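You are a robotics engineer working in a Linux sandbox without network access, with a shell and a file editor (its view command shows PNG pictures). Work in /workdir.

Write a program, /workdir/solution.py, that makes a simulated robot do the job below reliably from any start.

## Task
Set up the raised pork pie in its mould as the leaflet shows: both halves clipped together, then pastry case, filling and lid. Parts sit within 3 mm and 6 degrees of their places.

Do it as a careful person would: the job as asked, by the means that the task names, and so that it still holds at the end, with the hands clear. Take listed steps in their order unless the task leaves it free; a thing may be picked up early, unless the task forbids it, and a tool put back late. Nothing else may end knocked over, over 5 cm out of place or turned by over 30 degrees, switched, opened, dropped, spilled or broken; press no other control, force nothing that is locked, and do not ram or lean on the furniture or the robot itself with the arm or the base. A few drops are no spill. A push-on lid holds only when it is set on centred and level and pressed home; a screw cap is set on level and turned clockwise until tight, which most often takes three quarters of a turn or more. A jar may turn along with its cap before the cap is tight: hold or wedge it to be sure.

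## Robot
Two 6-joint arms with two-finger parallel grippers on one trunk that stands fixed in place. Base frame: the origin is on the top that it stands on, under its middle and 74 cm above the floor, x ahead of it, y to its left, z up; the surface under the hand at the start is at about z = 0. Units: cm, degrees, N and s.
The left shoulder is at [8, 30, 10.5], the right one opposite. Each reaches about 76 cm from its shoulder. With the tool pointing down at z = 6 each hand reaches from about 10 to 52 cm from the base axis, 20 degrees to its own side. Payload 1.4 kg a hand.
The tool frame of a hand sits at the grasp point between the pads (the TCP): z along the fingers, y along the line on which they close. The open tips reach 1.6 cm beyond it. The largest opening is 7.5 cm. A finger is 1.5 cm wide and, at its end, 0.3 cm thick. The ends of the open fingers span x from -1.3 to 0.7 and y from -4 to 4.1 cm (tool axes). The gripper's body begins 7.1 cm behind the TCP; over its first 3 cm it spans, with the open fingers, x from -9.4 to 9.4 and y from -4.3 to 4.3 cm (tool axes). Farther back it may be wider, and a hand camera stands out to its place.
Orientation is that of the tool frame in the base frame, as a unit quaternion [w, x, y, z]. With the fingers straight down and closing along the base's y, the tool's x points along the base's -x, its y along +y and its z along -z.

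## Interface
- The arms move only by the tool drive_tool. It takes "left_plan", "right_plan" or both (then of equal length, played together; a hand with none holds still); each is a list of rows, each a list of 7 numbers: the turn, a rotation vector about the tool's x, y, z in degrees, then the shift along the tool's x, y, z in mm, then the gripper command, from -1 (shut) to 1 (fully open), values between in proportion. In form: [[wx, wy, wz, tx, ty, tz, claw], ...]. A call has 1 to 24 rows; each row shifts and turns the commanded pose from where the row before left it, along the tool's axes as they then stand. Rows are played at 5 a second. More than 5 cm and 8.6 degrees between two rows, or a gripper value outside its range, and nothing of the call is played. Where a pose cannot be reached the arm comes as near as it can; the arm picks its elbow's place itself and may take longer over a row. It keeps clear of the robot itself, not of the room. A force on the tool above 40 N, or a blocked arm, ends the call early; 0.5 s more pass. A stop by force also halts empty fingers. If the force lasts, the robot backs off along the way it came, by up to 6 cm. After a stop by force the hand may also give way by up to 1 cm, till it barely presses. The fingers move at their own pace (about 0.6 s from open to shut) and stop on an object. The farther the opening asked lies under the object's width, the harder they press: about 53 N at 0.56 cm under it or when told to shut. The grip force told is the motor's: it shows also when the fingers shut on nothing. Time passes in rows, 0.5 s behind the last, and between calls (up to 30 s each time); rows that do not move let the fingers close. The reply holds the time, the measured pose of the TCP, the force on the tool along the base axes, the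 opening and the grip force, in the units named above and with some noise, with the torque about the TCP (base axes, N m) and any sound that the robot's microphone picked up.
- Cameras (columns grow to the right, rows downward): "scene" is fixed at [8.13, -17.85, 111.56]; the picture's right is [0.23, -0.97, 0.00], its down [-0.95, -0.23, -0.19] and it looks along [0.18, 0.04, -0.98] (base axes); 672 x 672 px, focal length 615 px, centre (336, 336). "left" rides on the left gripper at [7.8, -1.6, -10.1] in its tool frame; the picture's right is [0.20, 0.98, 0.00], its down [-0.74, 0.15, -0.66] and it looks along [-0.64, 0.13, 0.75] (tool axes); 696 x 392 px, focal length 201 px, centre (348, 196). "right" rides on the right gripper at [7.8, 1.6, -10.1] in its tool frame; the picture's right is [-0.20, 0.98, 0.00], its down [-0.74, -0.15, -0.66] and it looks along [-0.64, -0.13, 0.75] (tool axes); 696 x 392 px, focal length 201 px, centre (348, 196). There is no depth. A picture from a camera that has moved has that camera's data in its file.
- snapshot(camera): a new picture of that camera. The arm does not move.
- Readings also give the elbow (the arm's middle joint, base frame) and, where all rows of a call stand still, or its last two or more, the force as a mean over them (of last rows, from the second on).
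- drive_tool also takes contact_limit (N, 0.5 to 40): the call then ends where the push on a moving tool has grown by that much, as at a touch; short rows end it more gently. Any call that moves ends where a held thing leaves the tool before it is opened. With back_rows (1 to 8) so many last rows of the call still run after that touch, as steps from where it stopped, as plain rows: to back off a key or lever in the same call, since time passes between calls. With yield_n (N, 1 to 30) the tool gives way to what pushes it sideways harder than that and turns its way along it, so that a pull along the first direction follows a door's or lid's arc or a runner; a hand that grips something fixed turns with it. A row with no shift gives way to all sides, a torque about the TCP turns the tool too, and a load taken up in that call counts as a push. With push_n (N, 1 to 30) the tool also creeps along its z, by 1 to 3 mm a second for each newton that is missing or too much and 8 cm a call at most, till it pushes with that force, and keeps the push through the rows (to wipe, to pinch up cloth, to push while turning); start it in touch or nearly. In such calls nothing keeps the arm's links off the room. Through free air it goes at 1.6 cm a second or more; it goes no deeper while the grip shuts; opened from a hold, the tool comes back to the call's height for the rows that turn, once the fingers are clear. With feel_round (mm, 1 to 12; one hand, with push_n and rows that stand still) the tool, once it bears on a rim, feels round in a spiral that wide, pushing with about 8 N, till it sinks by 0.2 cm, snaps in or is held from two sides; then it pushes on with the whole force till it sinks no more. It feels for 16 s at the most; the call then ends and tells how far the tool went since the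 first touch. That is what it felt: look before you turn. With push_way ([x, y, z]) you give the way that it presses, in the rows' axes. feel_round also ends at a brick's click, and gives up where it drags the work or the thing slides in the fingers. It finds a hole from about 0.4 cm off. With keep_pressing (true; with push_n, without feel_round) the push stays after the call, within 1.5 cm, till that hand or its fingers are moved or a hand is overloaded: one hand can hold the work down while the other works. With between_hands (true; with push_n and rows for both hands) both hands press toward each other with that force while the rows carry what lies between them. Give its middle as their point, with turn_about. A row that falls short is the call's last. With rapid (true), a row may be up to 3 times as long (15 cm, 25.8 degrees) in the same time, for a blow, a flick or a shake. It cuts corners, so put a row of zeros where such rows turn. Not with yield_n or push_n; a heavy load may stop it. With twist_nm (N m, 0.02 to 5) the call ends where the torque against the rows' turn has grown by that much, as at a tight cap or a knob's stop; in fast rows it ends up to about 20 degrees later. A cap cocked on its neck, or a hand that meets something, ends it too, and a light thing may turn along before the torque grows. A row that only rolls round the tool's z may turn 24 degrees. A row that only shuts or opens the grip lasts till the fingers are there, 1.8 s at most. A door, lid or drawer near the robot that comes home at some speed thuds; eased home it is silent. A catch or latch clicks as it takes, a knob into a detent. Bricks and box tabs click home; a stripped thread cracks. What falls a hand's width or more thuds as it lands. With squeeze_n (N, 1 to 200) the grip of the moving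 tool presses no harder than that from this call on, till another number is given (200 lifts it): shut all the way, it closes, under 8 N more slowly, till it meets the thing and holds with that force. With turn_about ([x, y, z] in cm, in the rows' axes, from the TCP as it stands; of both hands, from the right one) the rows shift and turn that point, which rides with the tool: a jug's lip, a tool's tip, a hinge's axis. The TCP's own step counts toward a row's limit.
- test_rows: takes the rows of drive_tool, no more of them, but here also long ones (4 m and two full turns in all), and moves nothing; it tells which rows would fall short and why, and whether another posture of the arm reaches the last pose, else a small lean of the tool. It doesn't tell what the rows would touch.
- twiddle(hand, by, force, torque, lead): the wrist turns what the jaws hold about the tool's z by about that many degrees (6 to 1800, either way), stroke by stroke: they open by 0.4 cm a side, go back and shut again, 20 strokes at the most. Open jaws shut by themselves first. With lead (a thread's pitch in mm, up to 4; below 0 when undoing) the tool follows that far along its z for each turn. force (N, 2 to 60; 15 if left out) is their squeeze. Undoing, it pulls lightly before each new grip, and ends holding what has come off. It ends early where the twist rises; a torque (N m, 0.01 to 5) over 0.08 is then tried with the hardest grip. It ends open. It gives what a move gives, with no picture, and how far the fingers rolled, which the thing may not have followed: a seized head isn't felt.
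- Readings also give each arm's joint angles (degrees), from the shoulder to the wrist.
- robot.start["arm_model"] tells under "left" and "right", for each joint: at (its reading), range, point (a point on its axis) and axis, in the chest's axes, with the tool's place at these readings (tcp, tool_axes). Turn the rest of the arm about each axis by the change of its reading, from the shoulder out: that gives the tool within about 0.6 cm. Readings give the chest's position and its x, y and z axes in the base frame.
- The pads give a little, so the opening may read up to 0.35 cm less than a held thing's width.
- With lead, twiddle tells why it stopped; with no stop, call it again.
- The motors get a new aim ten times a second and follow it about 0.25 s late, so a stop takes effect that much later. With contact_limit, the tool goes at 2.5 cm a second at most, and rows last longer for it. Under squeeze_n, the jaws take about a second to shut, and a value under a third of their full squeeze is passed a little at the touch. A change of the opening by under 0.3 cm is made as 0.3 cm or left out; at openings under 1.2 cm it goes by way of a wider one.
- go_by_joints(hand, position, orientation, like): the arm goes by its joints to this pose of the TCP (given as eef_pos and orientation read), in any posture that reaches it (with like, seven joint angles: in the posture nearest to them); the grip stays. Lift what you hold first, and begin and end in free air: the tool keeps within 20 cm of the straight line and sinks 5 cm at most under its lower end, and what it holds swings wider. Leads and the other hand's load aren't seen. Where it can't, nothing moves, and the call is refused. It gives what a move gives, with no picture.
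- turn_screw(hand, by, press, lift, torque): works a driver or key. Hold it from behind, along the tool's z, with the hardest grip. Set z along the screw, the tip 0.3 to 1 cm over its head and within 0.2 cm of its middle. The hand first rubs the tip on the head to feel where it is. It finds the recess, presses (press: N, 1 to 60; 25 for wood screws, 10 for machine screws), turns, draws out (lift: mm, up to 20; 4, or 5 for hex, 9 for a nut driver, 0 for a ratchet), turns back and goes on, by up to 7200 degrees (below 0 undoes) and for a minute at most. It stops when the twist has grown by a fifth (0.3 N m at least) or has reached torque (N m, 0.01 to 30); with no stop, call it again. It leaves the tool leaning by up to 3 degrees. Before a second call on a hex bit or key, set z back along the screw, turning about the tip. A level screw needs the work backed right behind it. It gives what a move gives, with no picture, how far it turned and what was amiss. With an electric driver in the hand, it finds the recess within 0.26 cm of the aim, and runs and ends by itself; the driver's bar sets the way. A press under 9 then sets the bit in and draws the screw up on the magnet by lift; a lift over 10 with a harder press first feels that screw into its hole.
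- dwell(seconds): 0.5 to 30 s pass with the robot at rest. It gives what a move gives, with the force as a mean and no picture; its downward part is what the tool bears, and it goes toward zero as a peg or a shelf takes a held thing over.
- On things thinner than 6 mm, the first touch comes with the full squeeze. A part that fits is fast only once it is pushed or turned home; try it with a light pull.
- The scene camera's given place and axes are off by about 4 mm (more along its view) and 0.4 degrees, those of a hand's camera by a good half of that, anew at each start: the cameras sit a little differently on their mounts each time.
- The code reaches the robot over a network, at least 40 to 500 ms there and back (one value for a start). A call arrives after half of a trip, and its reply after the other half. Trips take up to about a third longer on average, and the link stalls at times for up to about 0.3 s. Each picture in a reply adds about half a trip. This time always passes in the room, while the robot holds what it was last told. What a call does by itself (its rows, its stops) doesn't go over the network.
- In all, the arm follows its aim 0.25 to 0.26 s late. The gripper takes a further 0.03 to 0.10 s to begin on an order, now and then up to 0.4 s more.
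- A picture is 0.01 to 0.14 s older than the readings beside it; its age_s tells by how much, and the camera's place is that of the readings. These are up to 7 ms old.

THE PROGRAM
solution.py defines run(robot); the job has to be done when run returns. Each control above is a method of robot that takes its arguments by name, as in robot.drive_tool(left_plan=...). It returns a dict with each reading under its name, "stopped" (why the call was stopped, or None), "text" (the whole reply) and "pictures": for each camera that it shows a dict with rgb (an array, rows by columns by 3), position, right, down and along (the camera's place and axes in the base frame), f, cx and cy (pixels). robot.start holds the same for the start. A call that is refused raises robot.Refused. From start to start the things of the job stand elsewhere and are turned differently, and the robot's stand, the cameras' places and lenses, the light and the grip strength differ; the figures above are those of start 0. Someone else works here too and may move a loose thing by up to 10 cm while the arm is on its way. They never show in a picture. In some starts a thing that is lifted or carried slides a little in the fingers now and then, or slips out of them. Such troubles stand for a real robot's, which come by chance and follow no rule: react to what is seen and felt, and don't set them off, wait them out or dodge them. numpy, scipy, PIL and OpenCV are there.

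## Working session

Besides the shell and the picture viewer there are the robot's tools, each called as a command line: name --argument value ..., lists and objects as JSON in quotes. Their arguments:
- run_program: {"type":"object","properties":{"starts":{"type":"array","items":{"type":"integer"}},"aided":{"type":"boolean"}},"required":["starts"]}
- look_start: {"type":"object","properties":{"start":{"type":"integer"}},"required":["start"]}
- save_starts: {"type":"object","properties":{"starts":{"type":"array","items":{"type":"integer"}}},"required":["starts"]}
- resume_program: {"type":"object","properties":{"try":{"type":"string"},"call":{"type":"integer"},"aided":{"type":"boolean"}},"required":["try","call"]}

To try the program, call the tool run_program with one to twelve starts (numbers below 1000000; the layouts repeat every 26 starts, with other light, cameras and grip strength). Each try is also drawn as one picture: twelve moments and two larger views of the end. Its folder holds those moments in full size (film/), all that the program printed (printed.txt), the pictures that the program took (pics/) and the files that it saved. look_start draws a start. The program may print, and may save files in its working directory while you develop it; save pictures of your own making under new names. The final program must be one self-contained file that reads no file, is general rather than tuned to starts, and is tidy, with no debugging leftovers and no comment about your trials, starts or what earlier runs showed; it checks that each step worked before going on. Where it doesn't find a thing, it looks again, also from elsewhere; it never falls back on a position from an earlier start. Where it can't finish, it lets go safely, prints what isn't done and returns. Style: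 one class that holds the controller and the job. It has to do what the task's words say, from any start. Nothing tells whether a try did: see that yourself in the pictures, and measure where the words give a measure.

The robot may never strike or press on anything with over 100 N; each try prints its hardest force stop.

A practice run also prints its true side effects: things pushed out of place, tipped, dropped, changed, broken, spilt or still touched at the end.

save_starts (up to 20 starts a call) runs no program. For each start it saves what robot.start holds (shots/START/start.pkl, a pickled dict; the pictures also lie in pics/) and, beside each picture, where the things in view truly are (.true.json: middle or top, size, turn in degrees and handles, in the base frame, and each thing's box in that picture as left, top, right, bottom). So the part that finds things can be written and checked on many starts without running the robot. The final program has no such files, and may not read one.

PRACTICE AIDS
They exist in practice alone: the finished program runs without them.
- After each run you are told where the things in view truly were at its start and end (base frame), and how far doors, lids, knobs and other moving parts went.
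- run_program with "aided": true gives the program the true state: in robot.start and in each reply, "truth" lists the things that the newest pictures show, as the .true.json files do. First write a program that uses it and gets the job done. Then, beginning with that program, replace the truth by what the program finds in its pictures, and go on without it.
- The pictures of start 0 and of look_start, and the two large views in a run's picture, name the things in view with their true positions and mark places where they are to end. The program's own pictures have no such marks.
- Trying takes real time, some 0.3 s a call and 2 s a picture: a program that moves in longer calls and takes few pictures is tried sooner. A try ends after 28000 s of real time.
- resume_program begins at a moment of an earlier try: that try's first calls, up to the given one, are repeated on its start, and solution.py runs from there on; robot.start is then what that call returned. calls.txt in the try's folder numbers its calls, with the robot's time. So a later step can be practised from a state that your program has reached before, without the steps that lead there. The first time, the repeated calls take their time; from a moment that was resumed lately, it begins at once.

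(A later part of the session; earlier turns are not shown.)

run_program --starts '[131,144,147,148,149,150,151,152,153,154]' --aided true

```text
start 131: the program ran to its end; ended at 862 s after 311 calls; force stops 0; side effects: none; picture: runs/048_start131/film.png
truly, at the start (base frame, cm): mould half middle [26.0, 23.8, 3.9], turned 76.0 degrees; mould half middle [40.5, 0.3, 4.1], turned 128.0 degrees; mould clip middle [19.5, 11.0, 4.3], turned -90.0 degrees; mould clip middle [19.5, -15.0, 4.3], turned -90.0 degrees; pastry case middle [41.2, -16.7, 4.3], turned 64.0 degrees; pork filling middle [37.9, -26.0, 3.6], turned 6.0 degrees; pastry lid middle [28.5, -22.0, 3.7], turned -90.0 degrees; mould base middle [29.0, -2.0, 1.9], turned -90.0 degrees; red prep board middle [29.0, -2.0, 1.8], turned -90.0 degrees; pork pie leaflet middle [57.8, -1.2, 13.3], turned -88.0 degrees
truly, at the end (base frame, cm): mould half middle [30.7, -2.0, 4.4], turned -90.0 degrees; mould half middle [27.2, -2.1, 4.4], turned 90.0 degrees; mould clip middle [29.0, -8.2, 4.6], turned -90.0 degrees; mould clip middle [29.0, 4.0, 4.6], turned 90.0 degrees; pastry case middle [29.1, -2.0, 5.0], turned 89.0 degrees; pork filling middle [29.0, -1.9, 4.8], turned 91.0 degrees; pastry lid middle [29.0, -2.1, 8.6], turned -90.0 degrees
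The pie is set up.

start 144: the program ran to its end; ended at 761 s after 280 calls; force stops 0; side effects: none; picture: runs/048_start144/film.png
truly, at the start (base frame, cm): mould half middle [20.2, -0.2, 4.1], turned -169.0 degrees; mould half middle [29.7, -9.8, 4.1], turned -4.0 degrees; mould clip middle [19.5, -9.0, 4.3], turned -90.0 degrees; mould clip middle [19.5, -35.0, 4.3], turned -90.0 degrees; pastry case middle [38.5, -42.0, 4.3], turned -90.0 degrees; pork filling middle [18.9, -28.2, 3.6], turned 136.0 degrees; pastry lid middle [28.5, -42.0, 3.7], turned -90.0 degrees; mould base middle [29.0, -22.0, 1.9], turned -90.0 degrees; red prep board middle [29.0, -22.0, 1.8], turned -90.0 degrees
truly, at the end (base frame, cm): mould half middle [27.3, -22.0, 4.4], turned 90.0 degrees; mould clip middle [29.0, -28.0, 4.6], turned -90.0 degrees; mould clip middle [28.9, -15.9, 4.6], turned 90.0 degrees; pastry case middle [29.1, -22.0, 5.0], turned 90.0 degrees; pastry lid middle [29.2, -22.1, 8.6], turned -91.0 degrees
The pie is set up.

start 147: the program ran to its end; ended at 1032 s after 405 calls; force stops 0; side effects: none; picture: runs/048_start147/film.png
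truly, at the start (base frame, cm): mould half middle [26.5, 21.0, 3.7], turned -80.0 degrees; mould half middle [44.4, 1.9, 4.1], turned -115.0 degrees; mould clip middle [24.5, 6.0, 4.3], turned -90.0 degrees; mould clip middle [24.5, -20.0, 4.3], turned -90.0 degrees; pastry case middle [43.2, -21.4, 4.3], turned 104.0 degrees; pork filling middle [25.5, -36.9, 3.0], turned -101.0 degrees; pastry lid middle [33.5, -27.0, 3.7], turned -90.0 degrees; mould base middle [34.0, -7.0, 1.9], turned -90.0 degrees; red prep board middle [34.0, -7.0, 1.8], turned -90.0 degrees; pork pie leaflet middle [64.1, -3.6, 13.3], turned -86.0 degrees
truly, at the end (base frame, cm): mould half middle [32.4, -7.0, 4.4], turned 89.0 degrees; mould half middle [35.7, -7.0, 4.4], turned -91.0 degrees; mould clip middle [34.0, -13.2, 4.6], turned -90.0 degrees; mould clip middle [34.0, -0.9, 4.6], turned 90.0 degrees; pastry case middle [34.0, -6.9, 5.0], turned -91.0 degrees; pastry lid middle [34.1, -6.9, 8.6], turned -90.0 degrees
Setback: the hand cannot be lined up.
Setback: the hand cannot be lined up.
Setback: the mould half is not where it was.
The pie is set up.

start 148: the program ran to its end; ended at 1122 s after 446 calls; force stops 0; side effects: none; picture: runs/048_start148/film.png
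truly, at the start (base frame, cm): mould half middle [30.0, 21.8, 3.6], turned -35.0 degrees; mould half middle [46.2, 6.7, 4.1], turned -107.0 degrees; mould clip middle [24.5, 6.0, 4.3], turned -90.0 degrees; mould clip middle [24.5, -20.0, 4.3], turned -90.0 degrees; pastry case middle [45.5, -14.2, 4.3], turned 97.0 degrees; pork filling middle [24.1, -37.2, 2.9], turned -46.0 degrees; pastry lid middle [33.5, -27.0, 3.7], turned -90.0 degrees; mould base middle [34.0, -7.0, 1.9], turned -90.0 degrees; red prep board middle [34.0, -7.0, 1.8], turned -90.0 degrees; pork pie leaflet middle [62.2, -0.3, 13.3], turned -87.0 degrees
truly, at the end (base frame, cm): mould half middle [32.2, -7.0, 4.4], turned 89.0 degrees; mould half middle [35.6, -6.9, 4.4], turned -91.0 degrees; mould clip middle [33.8, -13.2, 4.6], turned -91.0 degrees; mould clip middle [34.0, -0.9, 4.6], turned 90.0 degrees; pastry case middle [34.0, -6.9, 5.0], turned 87.0 degrees; pastry lid middle [33.9, -7.1, 8.6], turned -91.0 degrees
The mould half is 0.3 cm and 1 degrees off its place.
The mould clip is 0.2 cm and 0 degrees off its place.
Setback: the hand cannot be lined up.
The pastry lid is 0.2 cm and 1 degrees off its place.
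The pie is set up.

start 149: the program ran to its end; ended at 2003 s after 626 calls; force stops 0; side effects: none; picture: runs/048_start149/film.png
truly, at the start (base frame, cm): mould half middle [24.9, 26.3, 4.1], turned 157.0 degrees; mould half middle [44.9, 23.3, 4.1], turned -45.0 degrees; mould clip middle [24.5, 16.0, 4.3], turned -90.0 degrees; mould clip middle [24.5, -10.0, 4.3], turned -90.0 degrees; pastry case middle [44.3, -19.5, 4.3], turned -25.0 degrees; pork filling middle [32.0, -27.5, 2.9], turned 85.0 degrees; pastry lid middle [33.5, -17.0, 3.7], turned -90.0 degrees; mould base middle [34.0, 3.0, 1.9], turned -90.0 degrees; red prep board middle [34.0, 3.0, 1.8], turned -90.0 degrees; pork pie leaflet middle [63.0, -6.0, 13.3], turned -85.0 degrees
truly, at the end (base frame, cm): mould half middle [32.1, 2.9, 4.4], turned 91.0 degrees; mould half middle [35.6, 3.0, 4.4], turned -89.0 degrees; mould clip middle [34.0, -3.3, 4.6], turned -89.0 degrees; mould clip middle [33.8, 9.1, 4.6], turned 91.0 degrees; pastry case middle [34.0, 3.1, 5.0], turned 94.0 degrees; pork filling middle [34.0, 3.0, 4.8], turned 94.0 degrees; pastry lid middle [27.0, -12.0, 3.5], turned -96.0 degrees
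Setback: the mould half has slipped out.
The mould half is 0.3 cm and 0 degrees off its place.
Setback: the mould clip has slipped out.
Setback: the pastry lid has slipped out.
Setback: the pastry lid is not where it was.
Setback: the pastry lid is not where it was.
Setback: the pastry lid is not where it was.
Setback: the pastry lid is not in sight.
Setback: the pastry lid is not where it was.
Setback: the pastry lid is not where it was.
Setback: the pastry lid is not where it was.
Setback: the pastry lid is not in sight.
Setback: the pastry lid is not where it was.
Setback: the pastry lid is not where it was.
Setback: the pastry lid is not where it was.
Setback: the pastry lid is not in sight.
Setback: the pastry lid is not where it was.
Setback: the pastry lid is not where it was.
Setback: the pastry lid is not where it was.
Setback: the pastry lid is not in sight.
Setback: the pastry lid is not where it was.
Setback: the pastry lid is not where it was.
Setback: the pastry lid is not where it was.
Not in place: pastry lid.

start 150: the program ran to its end; ended at 1038 s after 380 calls; force stops 0; side effects: none; picture: runs/048_start150/film.png
truly, at the start (base frame, cm): mould half middle [16.5, -2.4, 3.9], turned -174.0 degrees; mould half middle [39.2, -8.3, 4.1], turned -169.0 degrees; mould clip middle [19.5, -14.0, 4.3], turned -90.0 degrees; mould clip middle [19.5, -40.0, 4.3], turned -90.0 degrees; pastry case middle [40.4, -40.4, 4.3], turned 103.0 degrees; pork filling middle [41.7, -59.7, 2.3], turned -156.0 degrees; pastry lid middle [28.5, -47.0, 3.7], turned -90.0 degrees; mould base middle [29.0, -27.0, 1.9], turned -90.0 degrees; red prep board middle [29.0, -27.0, 1.8], turned -90.0 degrees
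truly, at the end (base frame, cm): mould half middle [27.3, -26.9, 4.4], turned 90.0 degrees; mould clip middle [28.9, -33.0, 4.6], turned -90.0 degrees; mould clip middle [29.0, -20.8, 4.6], turned 90.0 degrees; pastry case middle [29.0, -27.0, 5.0], turned -90.0 degrees; pastry lid middle [29.2, -27.0, 8.6], turned -91.0 degrees
Setback: the mould half has slipped out.
Setback: the mould half has slipped out.
Setback: the mould half has slipped out.
The pie is set up.

start 151: the program ran to its end; ended at 1180 s after 466 calls; force stops 0; side effects: none; picture: runs/048_start151/film.png
truly, at the start (base frame, cm): mould half middle [40.7, 24.9, 1.7], turned 168.0 degrees; mould half middle [44.1, 9.3, 4.1], turned -177.0 degrees; mould clip middle [24.5, 6.0, 4.3], turned -90.0 degrees; mould clip middle [24.5, -20.0, 4.3], turned -90.0 degrees; pastry case middle [43.5, -27.0, 4.3], turned -90.0 degrees; pork filling middle [24.2, -14.4, 3.6], turned -3.0 degrees; pastry lid middle [33.5, -27.0, 3.7], turned -90.0 degrees; mould base middle [34.0, -7.0, 1.9], turned -90.0 degrees; red prep board middle [34.0, -7.0, 1.8], turned -90.0 degrees; pork pie leaflet middle [64.7, -11.9, 13.3], turned -95.0 degrees
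truly, at the end (base frame, cm): mould half middle [35.7, -7.0, 4.4], turned -90.0 degrees; mould half middle [32.3, -7.0, 4.4], turned 90.0 degrees; mould clip middle [34.0, -13.2, 4.6], turned -90.0 degrees; mould clip middle [34.0, -0.9, 4.6], turned 90.0 degrees; pastry case middle [34.0, -7.0, 5.0], turned -91.0 degrees; pork filling middle [34.0, -7.0, 4.8], turned 90.0 degrees; pastry lid middle [34.1, -7.0, 8.6], turned -91.0 degrees
Setback: the mould half has slipped out.
Setback: the mould half has slipped out.
Setback: the mould half has slipped out.
Setback: the pork filling has slipped out.
The pie is set up.

start 152: the program ran to its end; ended at 1706 s after 491 calls; force stops 0; side effects: none; picture: runs/048_start152/film.png
truly, at the start (base frame, cm): mould half middle [25.7, 4.2, 4.1], turned 167.0 degrees; mould half middle [45.9, -12.1, 4.1], turned 80.0 degrees; mould clip middle [24.5, -9.0, 4.3], turned -90.0 degrees; mould clip middle [24.5, -35.0, 4.3], turned -90.0 degrees; pastry case middle [46.6, -30.8, 4.3], turned 90.0 degrees; pork filling middle [28.0, -54.2, 2.3], turned -1.0 degrees; pastry lid middle [33.5, -42.0, 3.7], turned -90.0 degrees
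truly, at the end (base frame, cm): mould half middle [35.6, -21.9, 4.4], turned -90.0 degrees; mould half middle [32.2, -21.9, 4.4], turned 90.0 degrees; mould clip middle [33.8, -28.1, 4.6], turned -90.0 degrees; mould clip middle [33.9, -15.7, 4.6], turned 90.0 degrees; pastry case middle [33.9, -21.9, 5.0], turned -89.0 degrees; pork filling middle [33.9, -21.9, 4.8], turned 86.0 degrees; pastry lid middle [34.0, -21.9, 8.6], turned -89.0 degrees
Setback: the pastry case has slipped out.
Setback: the mould half is not where it was.
Setback: the mould half is not where it was.
Setback: the fingers missed the mould half.
Setback: the fingers missed the mould half.
Setback: the mould half is not where it was.
Setback: the mould half is not where it was.
Setback: the mould half is not where it was.
Setback: the mould half cannot be reached.
The mould half was let go in its place, and shows nowhere else.
Setback: the mould half is not in sight.
The pie is set up.

start 153: the program ran to its end; ended at 1036 s after 407 calls; force stops 0; side effects: none; picture: runs/048_start153/film.png
truly, at the start (base frame, cm): mould half middle [32.9, 19.6, 3.8], turned 43.0 degrees; mould half middle [45.8, 9.5, 4.1], turned 61.0 degrees; mould clip middle [24.5, 6.0, 4.3], turned -90.0 degrees; mould clip middle [24.5, -20.0, 4.3], turned -90.0 degrees; pastry case middle [43.8, -20.8, 4.3], turned -102.0 degrees; pork filling middle [15.3, -20.5, 2.3], turned 101.0 degrees; pastry lid middle [33.5, -27.0, 3.7], turned -90.0 degrees; mould base middle [34.0, -7.0, 1.9], turned -90.0 degrees; red prep board middle [34.0, -7.0, 1.8], turned -90.0 degrees; pork pie leaflet middle [63.8, -12.0, 13.3], turned -92.0 degrees
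truly, at the end (base frame, cm): mould half middle [35.7, -7.0, 4.4], turned -90.0 degrees; mould half middle [32.4, -7.1, 4.4], turned 90.0 degrees; mould clip middle [34.1, -13.2, 4.6], turned -90.0 degrees; mould clip middle [34.0, -1.0, 4.6], turned 90.0 degrees; pastry case middle [34.0, -7.1, 5.0], turned -91.0 degrees; pork filling middle [34.0, -7.1, 4.8], turned 90.0 degrees; pastry lid middle [34.1, -7.0, 8.6], turned -90.0 degrees
The mould clip is 0.2 cm and 1 degrees off its place.
Setback: the pork filling has slipped out.
The pie is set up.

start 154: the program ran to its end; ended at 966 s after 379 calls; force stops 0; side effects: none; picture: runs/048_start154/film.png
truly, at the start (base frame, cm): mould half middle [25.0, -3.3, 2.5], turned -125.0 degrees; mould half middle [41.7, -13.0, 4.1], turned -90.0 degrees; mould clip middle [24.5, -19.0, 4.3], turned -90.0 degrees; mould clip middle [24.5, -45.0, 4.3], turned -90.0 degrees; pastry case middle [45.2, -38.4, 4.3], turned 75.0 degrees; pork filling middle [24.0, -56.4, 3.6], turned 26.0 degrees; pastry lid middle [33.5, -52.0, 3.7], turned -90.0 degrees; mould base middle [34.0, -32.0, 1.9], turned -90.0 degrees; red prep board middle [34.0, -32.0, 1.8], turned -90.0 degrees
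truly, at the end (base frame, cm): mould half middle [35.6, -32.1, 4.4], turned -91.0 degrees; mould half middle [32.2, -32.0, 4.4], turned 89.0 degrees; mould clip middle [34.0, -26.0, 4.6], turned 90.0 degrees; mould clip middle [33.8, -38.3, 4.6], turned -91.0 degrees; pastry case middle [34.0, -32.0, 5.0], turned 87.0 degrees; pastry lid middle [34.0, -32.1, 8.6], turned -91.0 degrees; mould base middle [34.0, -32.0, 1.9], turned -90.0 degrees; red prep board middle [34.0, -32.0, 1.8], turned -90.0 degrees
The pie is set up.
```

```bash
cd /workdir && grep -n "SETBACK\|HUNT\|take lid\|inspect lid\|stock" runs/048_start149/dev.log | cut -c1-170 | sed -n 1,70p; ls runs/048_start149 runs/048_start149/film
```

```text
3:  7  stock
21: 21  SETBACK the mould half has slipped out
25: 26  stock
58: 57  stock
96: 91  stock
115:108  stock
135:124  stock
185:169  stock
201:182  SETBACK the mould clip has slipped out
205:187  stock clip off [0. 2. 2.] 77 (0, 90)
236:216  stock
287:263  stock
334:305  stock
357:328  stock
434:399  stock
435:399  take lid right 2.1 [0.25 -0.43 3.20|20.9 -12.1 118.6]  [ 24.   1. 120.  39.  -2.  -6.]
438:402  inspect lid 0.49 [20.01 -0.50 2.30|0.0 0.0 0.1] e(0.0 -0.0 0.0 0 0/0)
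439:402  take lid right 2.1 [0.25 -0.43 3.20|20.9 -12.1 118.6]  [ 24.   1. 120.  40.  -2.  -6.]
449:412  SETBACK the pastry lid has slipped out
453:417  stock lid off [ 1. -0. -1.] -0 (0, 19)
454:417  take lid right 2.1 [-0.25 0.43 3.20|-10.5 -18.1 -59.4]  [ 41.  -4. 127.  39.   6.  16.]
457:420  SETBACK the pastry lid is not where it was
460:424  stock lid MISSING
461:424  take lid left 2.2 [-0.25 -0.43 3.20|10.5 -18.1 59.4]  [-67.  29.  85.  50. -13. -38.]
464:428  SETBACK the pastry lid is not where it was
467:432  stock lid MISSING
468:432  take lid left 1.5 [-0.25 -0.43 3.20|10.5 -18.1 59.4] TRUE-UP [-44.  17.  89.  54.  -5. -16.]
471:435  SETBACK the pastry lid is not where it was
473:438  stock lid MISSING
474:438  HUNT lid
476:441  stock lid MISSING
479:444  stock lid MISSING
482:447  stock lid MISSING
486:453  stock lid MISSING
489:456  stock lid MISSING
492:459  stock lid MISSING
494:460  SETBACK the pastry lid is not in sight
496:464  stock lid off [ 1. -0. -1.] 0 (0, 19)
497:464  take lid right 2.1 [-0.25 0.43 3.20|-10.5 -18.1 -59.4]  [ 40.  -4. 127.  38.   6.  15.]
500:467  SETBACK the pastry lid is not where it was
503:471  stock lid MISSING
504:471  take lid left 2.2 [-0.25 -0.43 3.20|10.5 -18.1 59.4]  [-67.  29.  85.  50. -13. -38.]
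507:475  SETBACK the pastry lid is not where it was
510:479  stock lid MISSING
511:479  take lid left 1.5 [-0.25 -0.43 3.20|10.5 -18.1 59.4] TRUE-UP [-44.  18.  89.  54.  -5. -15.]
514:482  SETBACK the pastry lid is not where it was
516:485  stock lid MISSING
517:485  HUNT lid
519:488  stock lid MISSING
522:491  stock lid MISSING
525:494  stock lid MISSING
529:500  stock lid MISSING
532:503  stock lid MISSING
535:506  stock lid MISSING
537:507  SETBACK the pastry lid is not in sight
539:511  stock lid off [ 1. -0. -1.] -0 (0, 19)
540:511  take lid right 2.1 [-0.25 0.43 3.20|-10.5 -18.1 -59.4]  [ 41.  -4. 127.  39.   6.  16.]
543:514  SETBACK the pastry lid is not where it was
546:518  stock lid MISSING
547:518  take lid left 2.2 [-0.25 -0.43 3.20|10.5 -18.1 59.4]  [-67.  29.  85.  50. -13. -38.]
550:522  SETBACK the pastry lid is not where it was
553:526  stock lid MISSING
554:526  take lid left 1.5 [-0.25 -0.43 3.20|10.5 -18.1 59.4] TRUE-UP [-44.  18.  89.  54.  -5. -15.]
557:529  SETBACK the pastry lid is not where it was
559:532  stock lid MISSING
560:532  HUNT lid
562:535  stock lid MISSING
565:538  stock lid MISSING
568:541  stock lid MISSING
572:547  stock lid MISSING
runs/048_start149:
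calls.pkl
calls.txt
dev.log
film
film.png
ov
pics
printed.txt
solution.py
states.pkl

runs/048_start149/film:
00_0s.png
01_214s.png
02_675s.png
03_1093s.png
04_1365s.png
05_1457s.png
06_1568s.png
07_1659s.png
08_1812s.png
09_1865s.png
10_1944s.png
11_2003s.png
```

View /workdir/runs/048_start149/film.png

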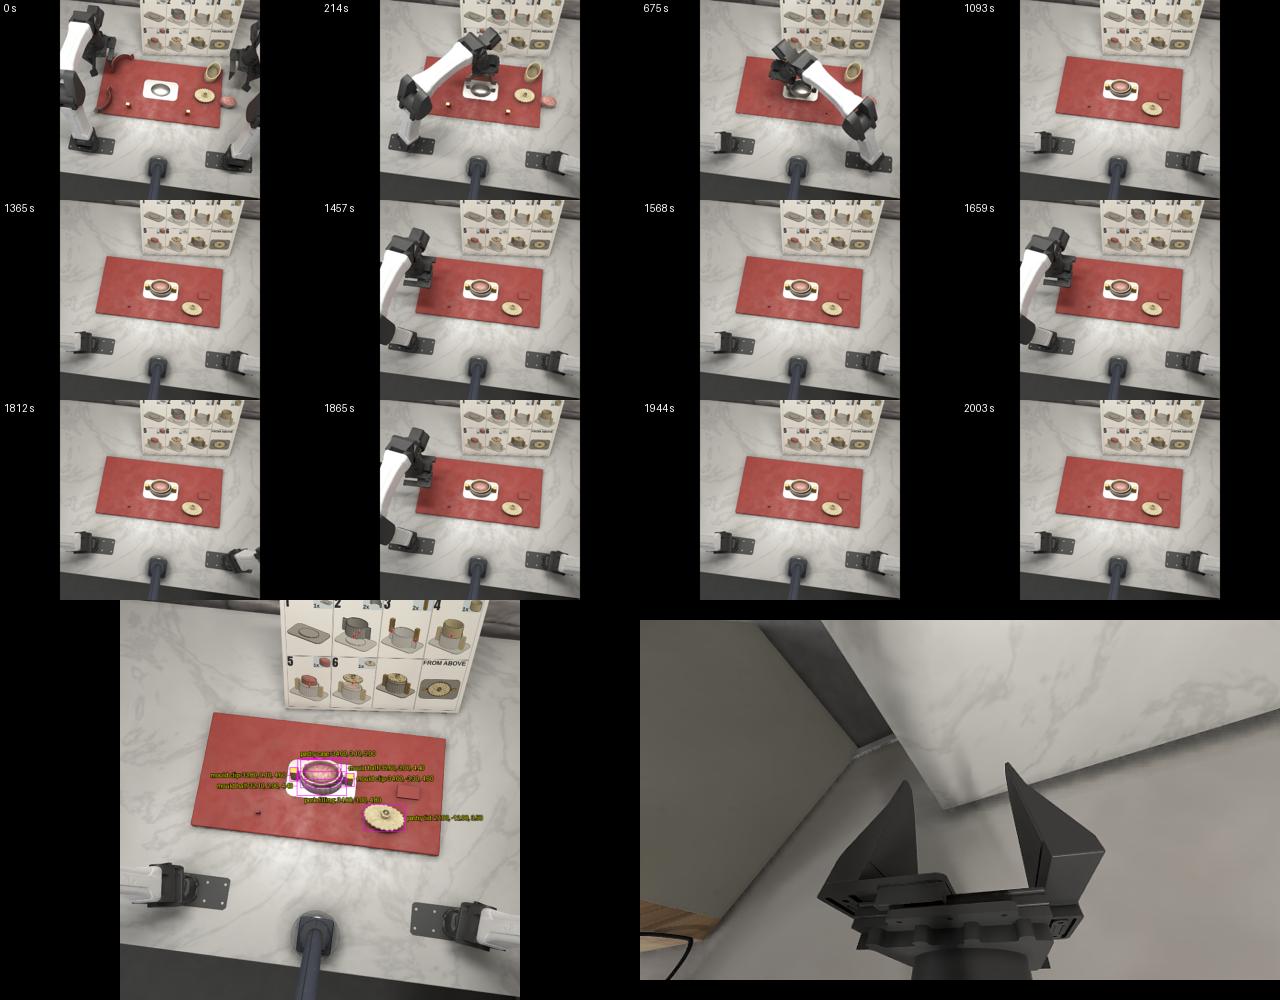

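```bash
cd /workdir && ls runs/048_start149/ov | sed -n 1,400p | tr '\n' ' ' | grep -o "4[0-2][0-9].jpg" | tr '\n' ' '; sed -n 449,460p runs/048_start149/dev.log | cut -c1-220; cat dev/t_find.py; cat dev/t_hand.py; cat dev/rep.py
```

```text
402.jpg 404.jpg 406.jpg 408.jpg 411.jpg 417.jpg 420.jpg 424.jpg 428.jpg 412  SETBACK the pastry lid has slipped out
413  fingers 1.37 -> 1.33 0.2 N
414   glide r 1 [ 24. -10.  17.] miss [ 0.03 -0.02 -0.14]
416   glide r 2 [  1. -57.  17.] miss [ 0.07 -0.6   0.88]
417  stock lid off [ 1. -0. -1.] -0 (0, 19)
417  take lid right 2.1 [-0.25 0.43 3.20|-10.5 -18.1 -59.4]  [ 41.  -4. 127.  39.   6.  16.]
419   glide r 3 [ 27. -12.  11.] miss [ 0.02 -0.22 -0.31]
420  look r fix 0.30 brd 0.78
420  SETBACK the pastry lid is not where it was
421   glide r 1 [ 27. -13.  14.] miss [ 0.01 -0.15 -0.32]
423   glide r 2 [  1. -57.  17.] miss [ 0.11 -0.56  0.79]
424  stock lid MISSING
"""t_find.py RUN kind call.. : search for a kind in recorded scene pictures"""
import sys,pickle,glob,time
from dbg import *
class Fake:
    def __init__(s,st):s.start=st
    def snapshot(s,camera):return s.r
d=glob.glob(f'/workdir/runs/{sys.argv[1]}*')[0];st,calls=pickle.load(open(d+'/calls.pkl','rb'));ims=[]
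states=pickle.load(open(d+'/states.pkl','rb'))
for c in map(int,sys.argv[3:]):
    f=Fake(st);f.r=calls[c-1][2];m=PieMaker(f);last=[x[2] for x in calls[:c] if x[0]=='drive_tool'][-1]
    for h in m.hands:m.take_readings(h,last)
    v=m.scene_view(True);s=[s for s in states if s['call']<c]
    if s:
        todo=list(s[-1]['parts']);A=m.board@inv(s[-1]['board'])
        for p in [m.base]+m.parts:
            e=next((e for e in todo if e[0]==p.kind.name.split()[1]),None)
            if e:p.pose,p.placed=A@e[1],e[2];todo=[x for x in todo if x is not e]
    p=min((p for p in m.parts if sys.argv[2] in p.kind.name),key=lambda p:p.pose is not None);p.pose=None
    r=m.search(v,p,m.board[:3,3],44)
    print(c,r and 'rating %.2f sup %.2f shown %.2f tint %.2f'%(r.rating,r.support,r.shown,r.tinted),r and apply(r.pose,p.kind.centre),r and round(tilt(r.pose)))
    ims.append(draw(v,[(a,b,(255,0,255)) for a,b in v.covers]+([(p.kind.mesh,r.pose)] if r else []),2,(230,150,620,450),str(c)))
sheet(ims,3,'/tmp/m.png')
"""t_hand.py RUN kind call : search in a recorded hand picture"""
from rep import *
ims=[]
for call,m,h,v,T,s in looks(sys.argv[1]):
    if call in map(int,sys.argv[3:]):
        p=min((p for p in m.parts if sys.argv[2] in p.kind.name),key=lambda p:p.pose is not None and norm((p.pose-h.pose)[:2,3]));p.pose=None
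        r=m.search(v,p,h.pose[:3,3],12)
        print(call,r and 'rating %.2f sup %.2f shown %.2f tint %.2f'%(r.rating,r.support,r.shown,r.tinted),r and vs_truth(m,Record(kind=p.kind,pose=r.pose),T))
        ims.append(draw(v,[(p.kind.mesh,r.pose)] if r else [],1,None,str(call)))
sheet(ims,2,'/tmp/m2.png')
"""replay helper: world(run) -> iterate looks with a PieMaker set to the recorded state"""
import sys,pickle,glob
from dbg import *
class Fake:
    def __init__(s,st):s.start=st
KK={k.name.split()[1]:k for k in(BASE,HALF,CLIP,CASE,FILLING,LID)}
def looks(run):
    d=glob.glob(f'/workdir/runs/{run}')+glob.glob(f'/workdir/runs/{run}*');d=d[0];st,calls=pickle.load(open(d+'/calls.pkl','rb'));m=PieMaker(Fake(st))
    for s in pickle.load(open(d+'/states.pkl','rb')):
        r=calls[s['call']-1][2]
        if s['side'] not in r.get('pictures',{}):continue
        h=[h for h in m.hands if h.side==s['side']][0];m.board=s['board'];todo=list(s['parts'])
        for o in m.hands:o.part=None
        for p in [m.base]+m.parts:
            e=next((e for e in todo if e[0]==p.kind.name.split()[1]),None);p.pose,p.placed=None,False
            if e:p.pose,p.placed=e[1:];todo=[x for x in todo if x is not e]
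        h.pose,h.width,h.mount=s['tool'],s['width'],inv(s['tool'])@s['cam'];h.read=joints_for(h.arm,h.pose);h.offset=np.zeros(6)
        v=view_of(r['pictures'][s['side']],m.gains[s['side']]);v.pose=s['cam'];v.covers=v.blockers=[]
        v.riders=[(a,inv(h.mount)@b) for a,b in m.hand_covers(h)]
        if s['held']:
            k=KK[s['held'][0]];h.part=next(p for p in m.parts if p.kind is k and p.pose is None);h.hold=inv(h.pose)@s['held'][1];h.grasp=s['grasp'];h.mesh=k.mesh;h.sunk=h.bumped=False
        yield s['call'],m,h,v,r.get('truth'),s
```

View /workdir/runs/048_start149/ov/420.jpg

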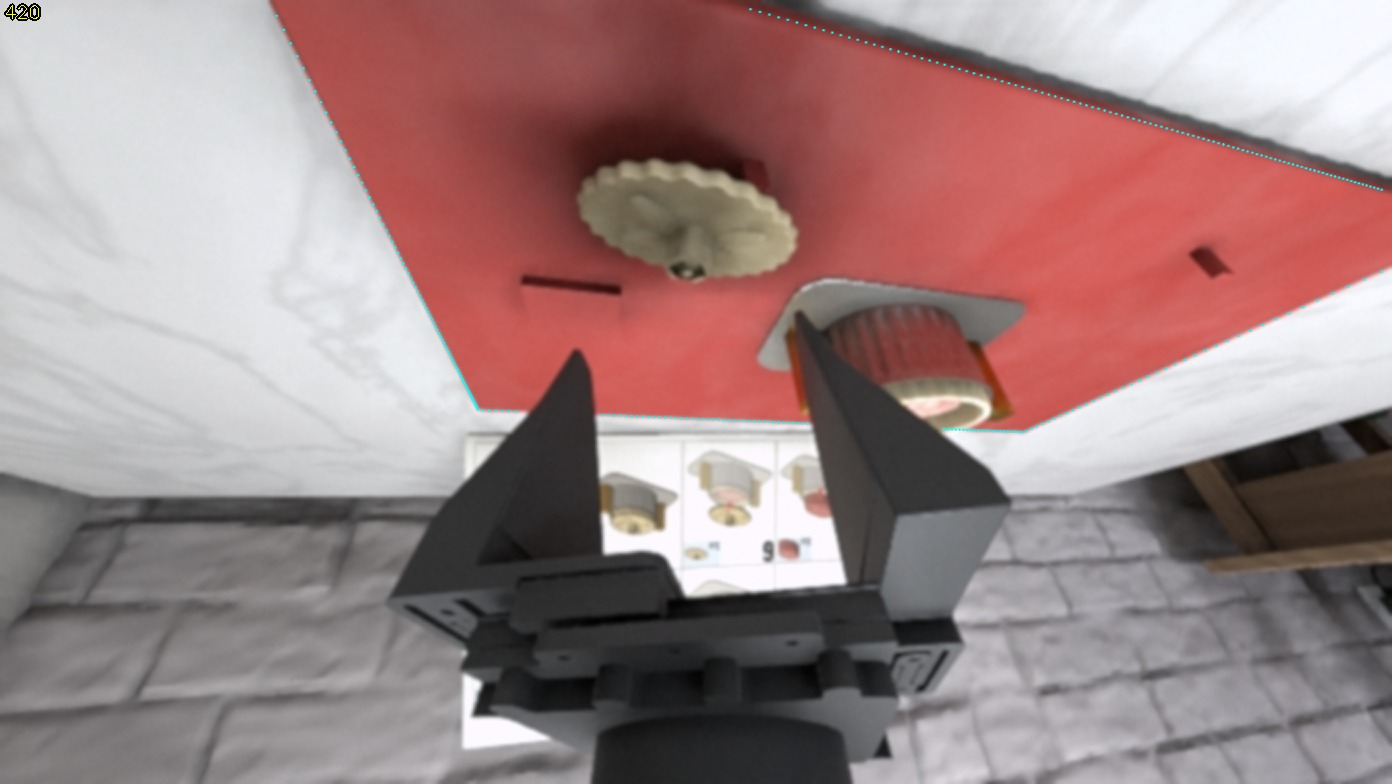

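```bash
cd /workdir && grep -n "SETBACK\|HUNT\|take \|inspect\|stock\|DOUBT\|SEATED\|fingers\|!!" runs/048_start152/dev.log | cut -c1-190 | awk -F: '$1>215' | sed -n 1,100p
```

```text
218:205  stock half MISSING
219:205  take half right 1.4 [-0.94 3.20 4.50|0.0 0.0 0.0] TRUE-UP [ 24.   4. 115.  61.   0. -68.]
222:208  inspect half 0.64 [0.03 -0.27 1.82|0.0 0.1 -179.1] e(-0.0 -0.2 -0.0 -1 0/0)
223:208  SEATED half False s0.58 0.26 0.9 [0.03 -0.26 0.30|-0.0 -0.0 -179.1] TRUE hal(-0.1 -0.05 0.0 2/0) hal(-0.1 -0.25 0.0 2/0) cli(-0.05 0 0.0 2/0) cli(-0.15 -0.4 0.0 2/0) cas(-0.2 -0.3 0
224:208  take half right 1.4 [-0.94 3.20 4.50|0.0 0.0 0.0] TRUE-UP [ 24.   4. 115.  61.   0. -67.]
232:216  fingers 0 -> 0.95 54.8 N
233:216  SETBACK the fingers missed the mould half
234:217  fingers 2.15 -> 2.15 0.1 N
237:222  stock half off [-21.  -2.  -2.] -14 (0, 0)
238:222  take half right 3.2 [-2.23 2.84 4.58|1.2 -9.9 14.2] TRUE-UP [ 16.   0. 117.  62. -10. -89.]
241:226  inspect half 0.24 [0.02 -0.27 1.81|-0.0 0.0 -177.9] e(0.0 -0.1 0.0 -1 0/0)
242:226  SEATED half True s0.49 0.23 2.0 [0.03 -0.22 0.30|-0.0 -0.1 -178.0] TRUE hal(-0.2 -0.05 0.0 3/0) hal(0 -0.25 0.0 3/0) cli(-0.05 0.2 0.0 3/0) cli(-0.15 -0.5 0.0 3/0) cas(-0.2 -0.3 0.0
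244:230  stock half off [-21.  -2.  -2.] -14 (0, 0)
245:232  take half NONE
248:235  SETBACK the mould half is not where it was
251:239  stock half MISSING
252:239  HUNT half
254:242  stock half off [-17.  -8.  -3.] 28 (90, 0)
255:257  take half NONE
258:260  SETBACK the mould half is not where it was
261:264  stock half MISSING
262:264  HUNT half
264:267  stock half off [-19.  -4.  -3.] 28 (90, 0)
265:267  take half NONE
268:270  SETBACK the mould half is not where it was
271:274  stock half MISSING
272:274  HUNT half
274:277  stock half off [-18.  -6.  -3.] 26 (90, 0)
275:279  take half NONE
278:282  inspect half 0.27 [5.50 -14.72 4.64|5.0 142.1 -108.0] e(-14.9 -5.6 -2.0 -5 106/0)
279:294  take half NONE
280:294  SETBACK the mould half cannot be reached
283:298  stock half MISSING
284:298  HUNT half
286:301  stock half MISSING
289:304  stock half MISSING
292:307  stock half MISSING
296:313  stock half MISSING
299:316  stock half MISSING
302:319  stock half MISSING
304:320  SETBACK the mould half is not in sight
306:324  stock
307:324  take case right 1.3 [-0.52 0.00 5.78|0.0 -10.0 0.0] TRUE-UP [ 19.   6. 107.  64. -10. -76.]
310:328  inspect case 0.56 [-0.22 -0.27 2.21|0.0 0.1 -177.5] e(0.1 0.0 -0.0 -1 0/0)
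311:328  SEATED case True s0.66 0.29 2.2 [-0.21 -0.20 0.70|0.0 -0.0 -177.8] TRUE hal(-0.2 -0.05 0.0 3/0) hal(0 -0.25 0.0 3/0) cli(-0.05 0.2 0.0 3/0) cli(-0.15 -0.5 0.0 3/0) cas(-0.2 -0.3 0.0
313:332  stock
314:332  take filling right 0.8 [-0.56 2.25 2.05|-89.8 -7.9 7.9] aside [-45.  15. 105.  53.  -7. -43.]
317:335  inspect filling 0.46 [30.18 -6.04 2.27|70.2 67.9 67.9] e(-0.1 -0.0 -0.0 -1 90/90)
318:335  take filling right 0.8 [-0.56 2.25 2.05|-89.8 -7.9 7.9] aside [-45.  15. 105.  53.  -7. -43.]
325:342  fingers 0 -> 3.99 5.5 N
333:352  fingers 4.8 -> 4.8 0.1 N
337:358  stock filling off [ 1.  0. -0.] -10 (0, 0)
338:358  take filling right 3.1 [-0.49 0.00 4.20|0.0 -20.0 0.0]  [ 37.  39.  68.  55.  -8. -22.]
341:361  inspect filling 0.57 [-21.46 9.11 1.50|0.0 0.0 159.5] e(0.1 0.1 -0.0 -0 0/0)
342:361  take filling right 3.2 [-0.49 0.00 4.20|0.0 -20.0 0.0]  [ 37.  41.  64.  58. -11. -31.]
351:370  fingers 0 -> 4.41 5.9 N
366:386  fingers 5.74 -> 5.71 0.1 N
369:388  inspect filling 0.75 [0.05 -0.06 2.81|-0.0 0.1 -180.0] e(0.1 -0.0 0.0 1 0/0)
371:389  fingers 7.5 -> 7.5 0.0 N
383:402  fingers 0 -> 6.12 5.6 N
384:403  fingers 7.5 -> 7.5 0.0 N
387:405  inspect filling 0.78 [-0.14 -0.07 2.81|0.0 -0.0 179.4] e(0.0 -0.1 0.1 2 0/0)
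389:406  fingers 7.5 -> 7.5 0.1 N
396:413  fingers 0 -> 6.11 5.8 N
397:414  fingers 7.5 -> 7.5 0.1 N
400:416  inspect filling 0.79 [-0.10 -0.06 2.81|0.0 0.0 178.8] e(0.0 -0.1 0.1 2 0/0)
403:416  DOUBT moved clip s0.56 [6.13 0.38 0.30|-0.0 0.0 2.6]
404:416  DOUBT moved clip s0.48 [-6.21 -0.49 0.30|-0.0 0.0 -179.5]
405:416  SEATED filling True s0.49 0.07 1.3 [-0.01 -0.07 1.30|-0.0 0.1 178.7] TRUE hal(-0.2 -0.05 0.0 3/0) hal(-0.1 -0.25 0.0 3/0) cli(-0.05 0.2 0.0 3/0) cli(-0.15 -0.5 0.0 3/0) cas(-0.1 -0.
407:419  stock
408:419  take clip right 1.3 [0.61 -0.00 5.38|15.7 -0.0 179.3] TRUE-UP [  6.   6. 109.  64. -10. -87.]
411:423  inspect clip 0.61 [6.12 0.19 1.81|0.1 0.0 -0.3] e(0.1 -0.1 0.0 -3 0/0)
412:423  SEATED clip False s0.51 0.26 0.3 [6.17 0.26 0.30|0.0 -0.0 -0.3] TRUE hal(-0.2 -0.05 0.0 3/0) hal(-0.1 -0.25 0.0 3/0) cli(-0.05 0.2 0.0 3/0) cli(-0.15 -0.5 0.0 3/0) cas(-0.1 -0.1 0.0
413:423  take clip right 1.3 [0.61 -0.00 5.38|15.7 -0.0 179.3] TRUE-UP [  6.   6. 110.  64. -10. -84.]
424:434  fingers 0 -> 1.14 55.2 N
429:439  fingers 2.4 -> 2.44 0.0 N
432:441  inspect clip 0.62 [6.21 -0.24 1.81|0.1 0.0 -1.1] e(-0.0 -0.1 0.0 -1 0/0)
435:441  SEATED clip True s0.52 0.15 1.1 [6.19 -0.14 0.30|0.0 -0.0 -1.1] TRUE hal(-0.1 0.05 0.0 0/0) hal(-0.1 -0.05 0.0 0/0) cli(-0.05 -0.1 0.0 0/0) cli(-0.15 0 0.0 0/0) cas(-0.1 0 0.0 1/0) 
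437:444  stock
438:444  take clip right 1.1 [-0.61 0.00 5.38|0.0 -10.0 0.0] TRUE-UP [ 28.  11. 104.  61.  -9. -62.]
441:447  inspect clip 0.63 [-6.23 -0.12 1.81|0.0 -0.1 179.1] e(-0.1 -0.1 0.0 -1 0/0)
442:447  SEATED clip True s0.53 0.08 1.0 [-6.20 -0.06 0.30|-0.0 -0.0 179.0] TRUE hal(-0.1 0.05 0.0 0/0) hal(-0.1 -0.05 0.0 0/0) cli(-0.05 -0.1 0.0 0/0) cli(-0.15 0 0.0 0/0) cas(-0.1 0 0.0 1/
444:450  stock
445:450  take lid right 1.9 [0.25 -0.43 3.18|10.5 -6.0 119.6]  [-21.   9. 110.  55.  -8. -50.]
448:453  inspect lid 0.53 [19.97 -0.54 2.30|0.0 -0.0 0.1] e(-0.0 0.0 0.0 0 0/0)
449:453  take lid right 1.9 [0.25 -0.43 3.18|10.5 -6.0 119.6]  [-21.   9. 109.  55.  -8. -51.]
455:459  fingers 0 -> 1.66 3.3 N
479:484  fingers 3.1 -> 3.06 0.1 N
480:485  fingers 1.95 -> 1.79 1.2 N
481:486  fingers 3.1 -> 3.08 0.1 N
484:488  inspect lid 0.54 [-0.10 0.01 7.11|0.0 0.0 2.0] e(-0.1 -0.1 -0.1 1 0/0)
489:488  SEATED lid True s0.44 0.05 2.0 [-0.01 0.04 5.60|-0.1 -0.0 2.0] TRUE hal(-0.1 0.05 0.0 0/0) hal(-0.1 -0.05 0.0 0/0) cli(-0.05 -0.1 0.0 0/0) cli(-0.15 0 0.0 0/0) cas(-0.1 0 0.0 1/0) f
491:491  stock
```

View /workdir/runs/048_start152/film.png

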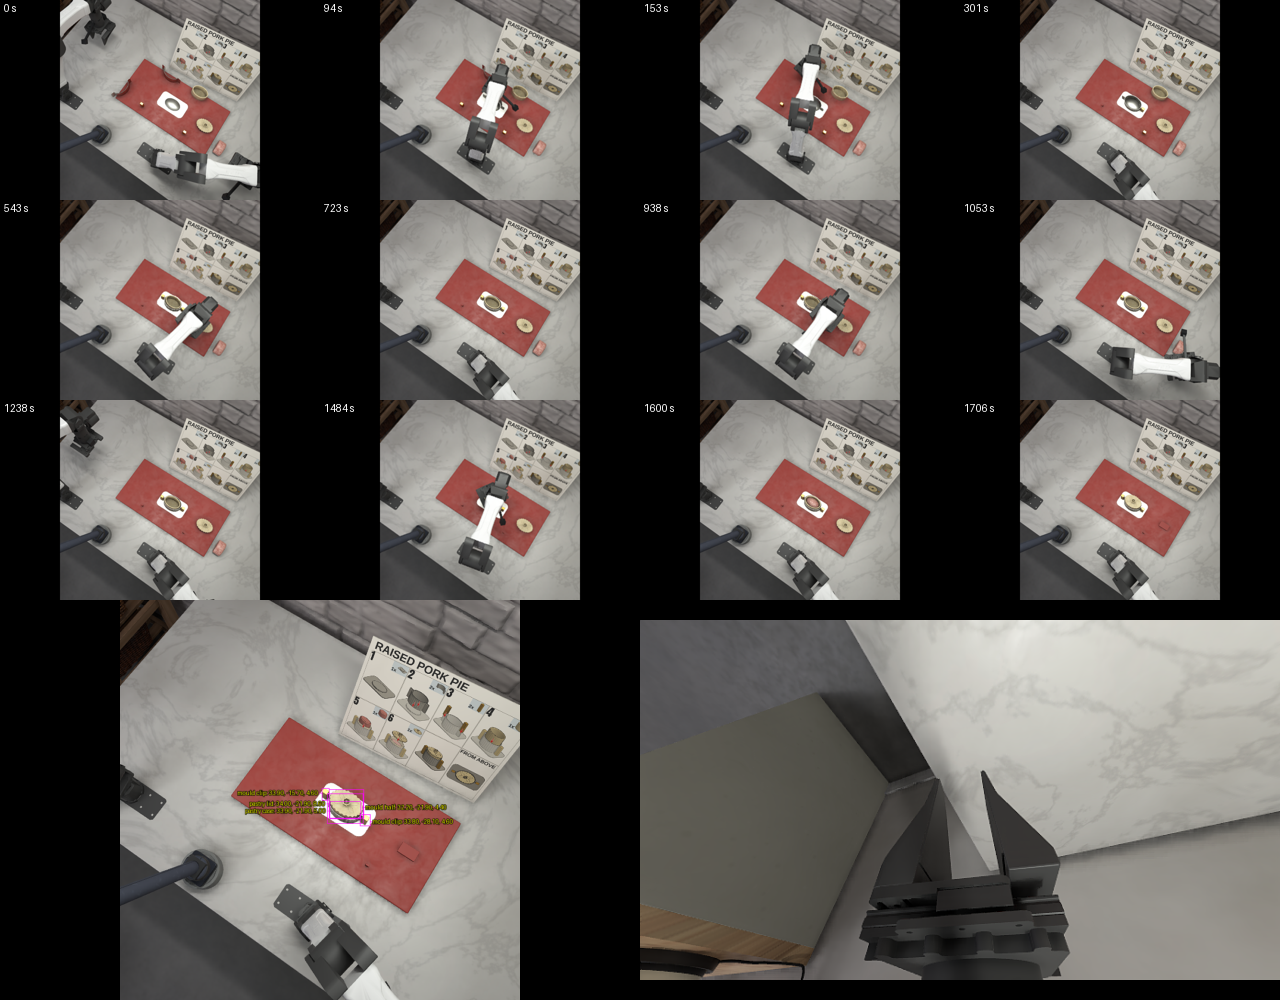

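```bash
cd /workdir && sed -n 176,222p runs/048_start152/dev.log | grep -v nudge | cut -c1-230; grep -n "SETBACK" runs/048_start147/dev.log runs/048_start148/dev.log
```

```text
165   glide r 2 [ 35. -22.  14.] miss [-0.03 -0.06 -0.37]
166  look r fix 0.07 brd 0.87 held 0.56 at [0.25 -0.06 6.82|-0.2 -0.3 -0.3] e(0.1 -0.0 -0.1 -0 0/1) Fz-0.6 base 0.71/0.6[-0.02 -0.06 0.1] base 0.71/0.6[-0.02 -0.06 0.1] half 0.36/0.3[-0.08 0.01 -1.0] half 0.44/0.4[0.12 0.03 -179.6
167  SETBACK the pastry case has slipped out
168  fingers 5.42 -> 5.42 0.0 N
169   glide r 1 [ 35. -22.  17.] miss [ 0.07 -0.07 -0.02]
171   glide r 2 [  1. -57.  17.] miss [ 0.   -0.24  0.26]
172  stock case MISSING
172  take half right 1.2 [0.68 3.20 4.58|15.7 -0.0 179.3] TRUE-UP [ 16.  14. 102.  61. -10. -73.]
174   glide r 2 [ 38. -22.  12.] miss [-0.18 -0.17 -0.6 ]
175  look r fix 0.16 brd 0.88 base 0.70/0.6[-0.04 -0.06 -0.2] e(-0.1 0.0 -0.1 -0 0/0)
175  SETBACK the mould half is not where it was
176   glide r 1 [ 38. -23.  16.] miss [-0.08 -0.01  0.2 ]
178   glide r 2 [  1. -57.  17.] miss [ 0.17 -0.25  0.33]
179  stock half off [-20.  -9.  -2.] -180 (0, 0) case MISSING
179  take half NONE
181   glide r 2 [ 26. -33.  13.] miss [-0.17  0.   -0.11]
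182  look r fix 0.25 brd 0.77
182  SETBACK the mould half is not where it was
183   glide r 1 [ 26. -33.  16.] miss [-0.03  0.07 -0.05]
185   glide r 2 [  1. -57.  17.] miss [ 0.12 -0.19  0.19]
186  stock half MISSING case MISSING
186  take half right 1.1 [-0.68 3.20 4.58|0.0 -10.0 0.0] TRUE-UP [ 19.   1. 117.  59.  -9. -71.]
188   glide r 3 [ 32. -23.  12.] miss [-0.29  0.12 -0.15]
189  look r fix 0.06 brd 0.87 base 0.59/0.9[-0.03 -0.02 0.1] e(-0.0 0.0 -0.1 0 0/0)
189  inspect half 0.23 [0.20 -0.09 1.82|0.0 0.2 -178.1] e(-0.0 -0.3 0.0 2 0/0)
189  SEATED half False s0.47 0.29 1.8 [0.23 -0.07 0.30|-0.0 0.0 -178.2] TRUE hal(0 0.05 0.0 0/0) hal(0 -0.05 0.0 0/0) cli(0.05 0 0.0 0/0) cli(-0.05 0 0.0 0/0) cas(0.1 0.1 0.0 -2/0)
189  take half right 1.1 [-0.68 3.20 4.58|0.0 -10.0 0.0] TRUE-UP [ 19.   1. 117.  60. -10. -73.]
190   glide r 1 [ 32. -22.   9.] miss [-0.28  0.05 -0.37]
191  look r fix 0.02 brd 0.87 base 0.57/0.9[-0.03 -0.03 0.2] e(-0.0 0.0 -0.1 0 0/0) base 0.57/0.9[-0.03 -0.03 0.2] e(-0.0 0.0 -0.1 0 0/0)
192   glide r 1 [ 32. -22.   6.] miss [0.02 0.14 0.03]
193  look r fix 0.01 brd 0.88 base 0.56/0.7[-0.03 -0.03 0.2] e(-0.0 0.0 -0.1 0 0/0) base 0.56/0.7[-0.03 -0.03 0.2] e(-0.0 0.0 -0.1 0 0/0)
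197  look r fix 0.04 brd 0.87 base 0.56/0.8[-0.03 -0.03 0.2] e(-0.0 0.0 -0.1 0 0/0) base 0.56/0.8[-0.03 -0.03 0.2] e(-0.0 0.0 -0.1 0 0/0)
199  look r fix 0.01 brd 0.88 base 0.57/0.7[-0.01 -0.05 0.3] e(-0.1 0.0 -0.1 0 0/0) base 0.57/0.7[-0.01 -0.05 0.3] e(-0.1 0.0 -0.1 0 0/0)
200  fingers 0 -> 0.83 54.8 N
200  SETBACK the fingers missed the mould half
201  fingers 2.03 -> 2.03 0.0 N
202   glide r 1 [ 32. -22.  10.] miss [-0.04  0.04  0.06]
204   glide r 3 [  1. -57.  17.] miss [ 0.19 -0.11  0.22]
205  stock half MISSING
205  take half right 1.4 [-0.94 3.20 4.50|0.0 0.0 0.0] TRUE-UP [ 24.   4. 115.  61.   0. -68.]
207   glide r 3 [ 32. -23.  12.] miss [-0.16  0.03 -0.13]
208  look r fix 0.09 brd 0.87 base 0.70/0.7[-0.00 -0.02 0.0] e(-0.0 0.0 -0.1 0 0/0)
208  inspect half 0.64 [0.03 -0.27 1.82|0.0 0.1 -179.1] e(-0.0 -0.2 -0.0 -1 0/0)
runs/048_start147/dev.log:32: 34  SETBACK the hand cannot be lined up
runs/048_start147/dev.log:70: 74  SETBACK the hand cannot be lined up
runs/048_start147/dev.log:88: 91  SETBACK the mould half is not where it was
runs/048_start148/dev.log:270:257  SETBACK the hand cannot be lined up
```

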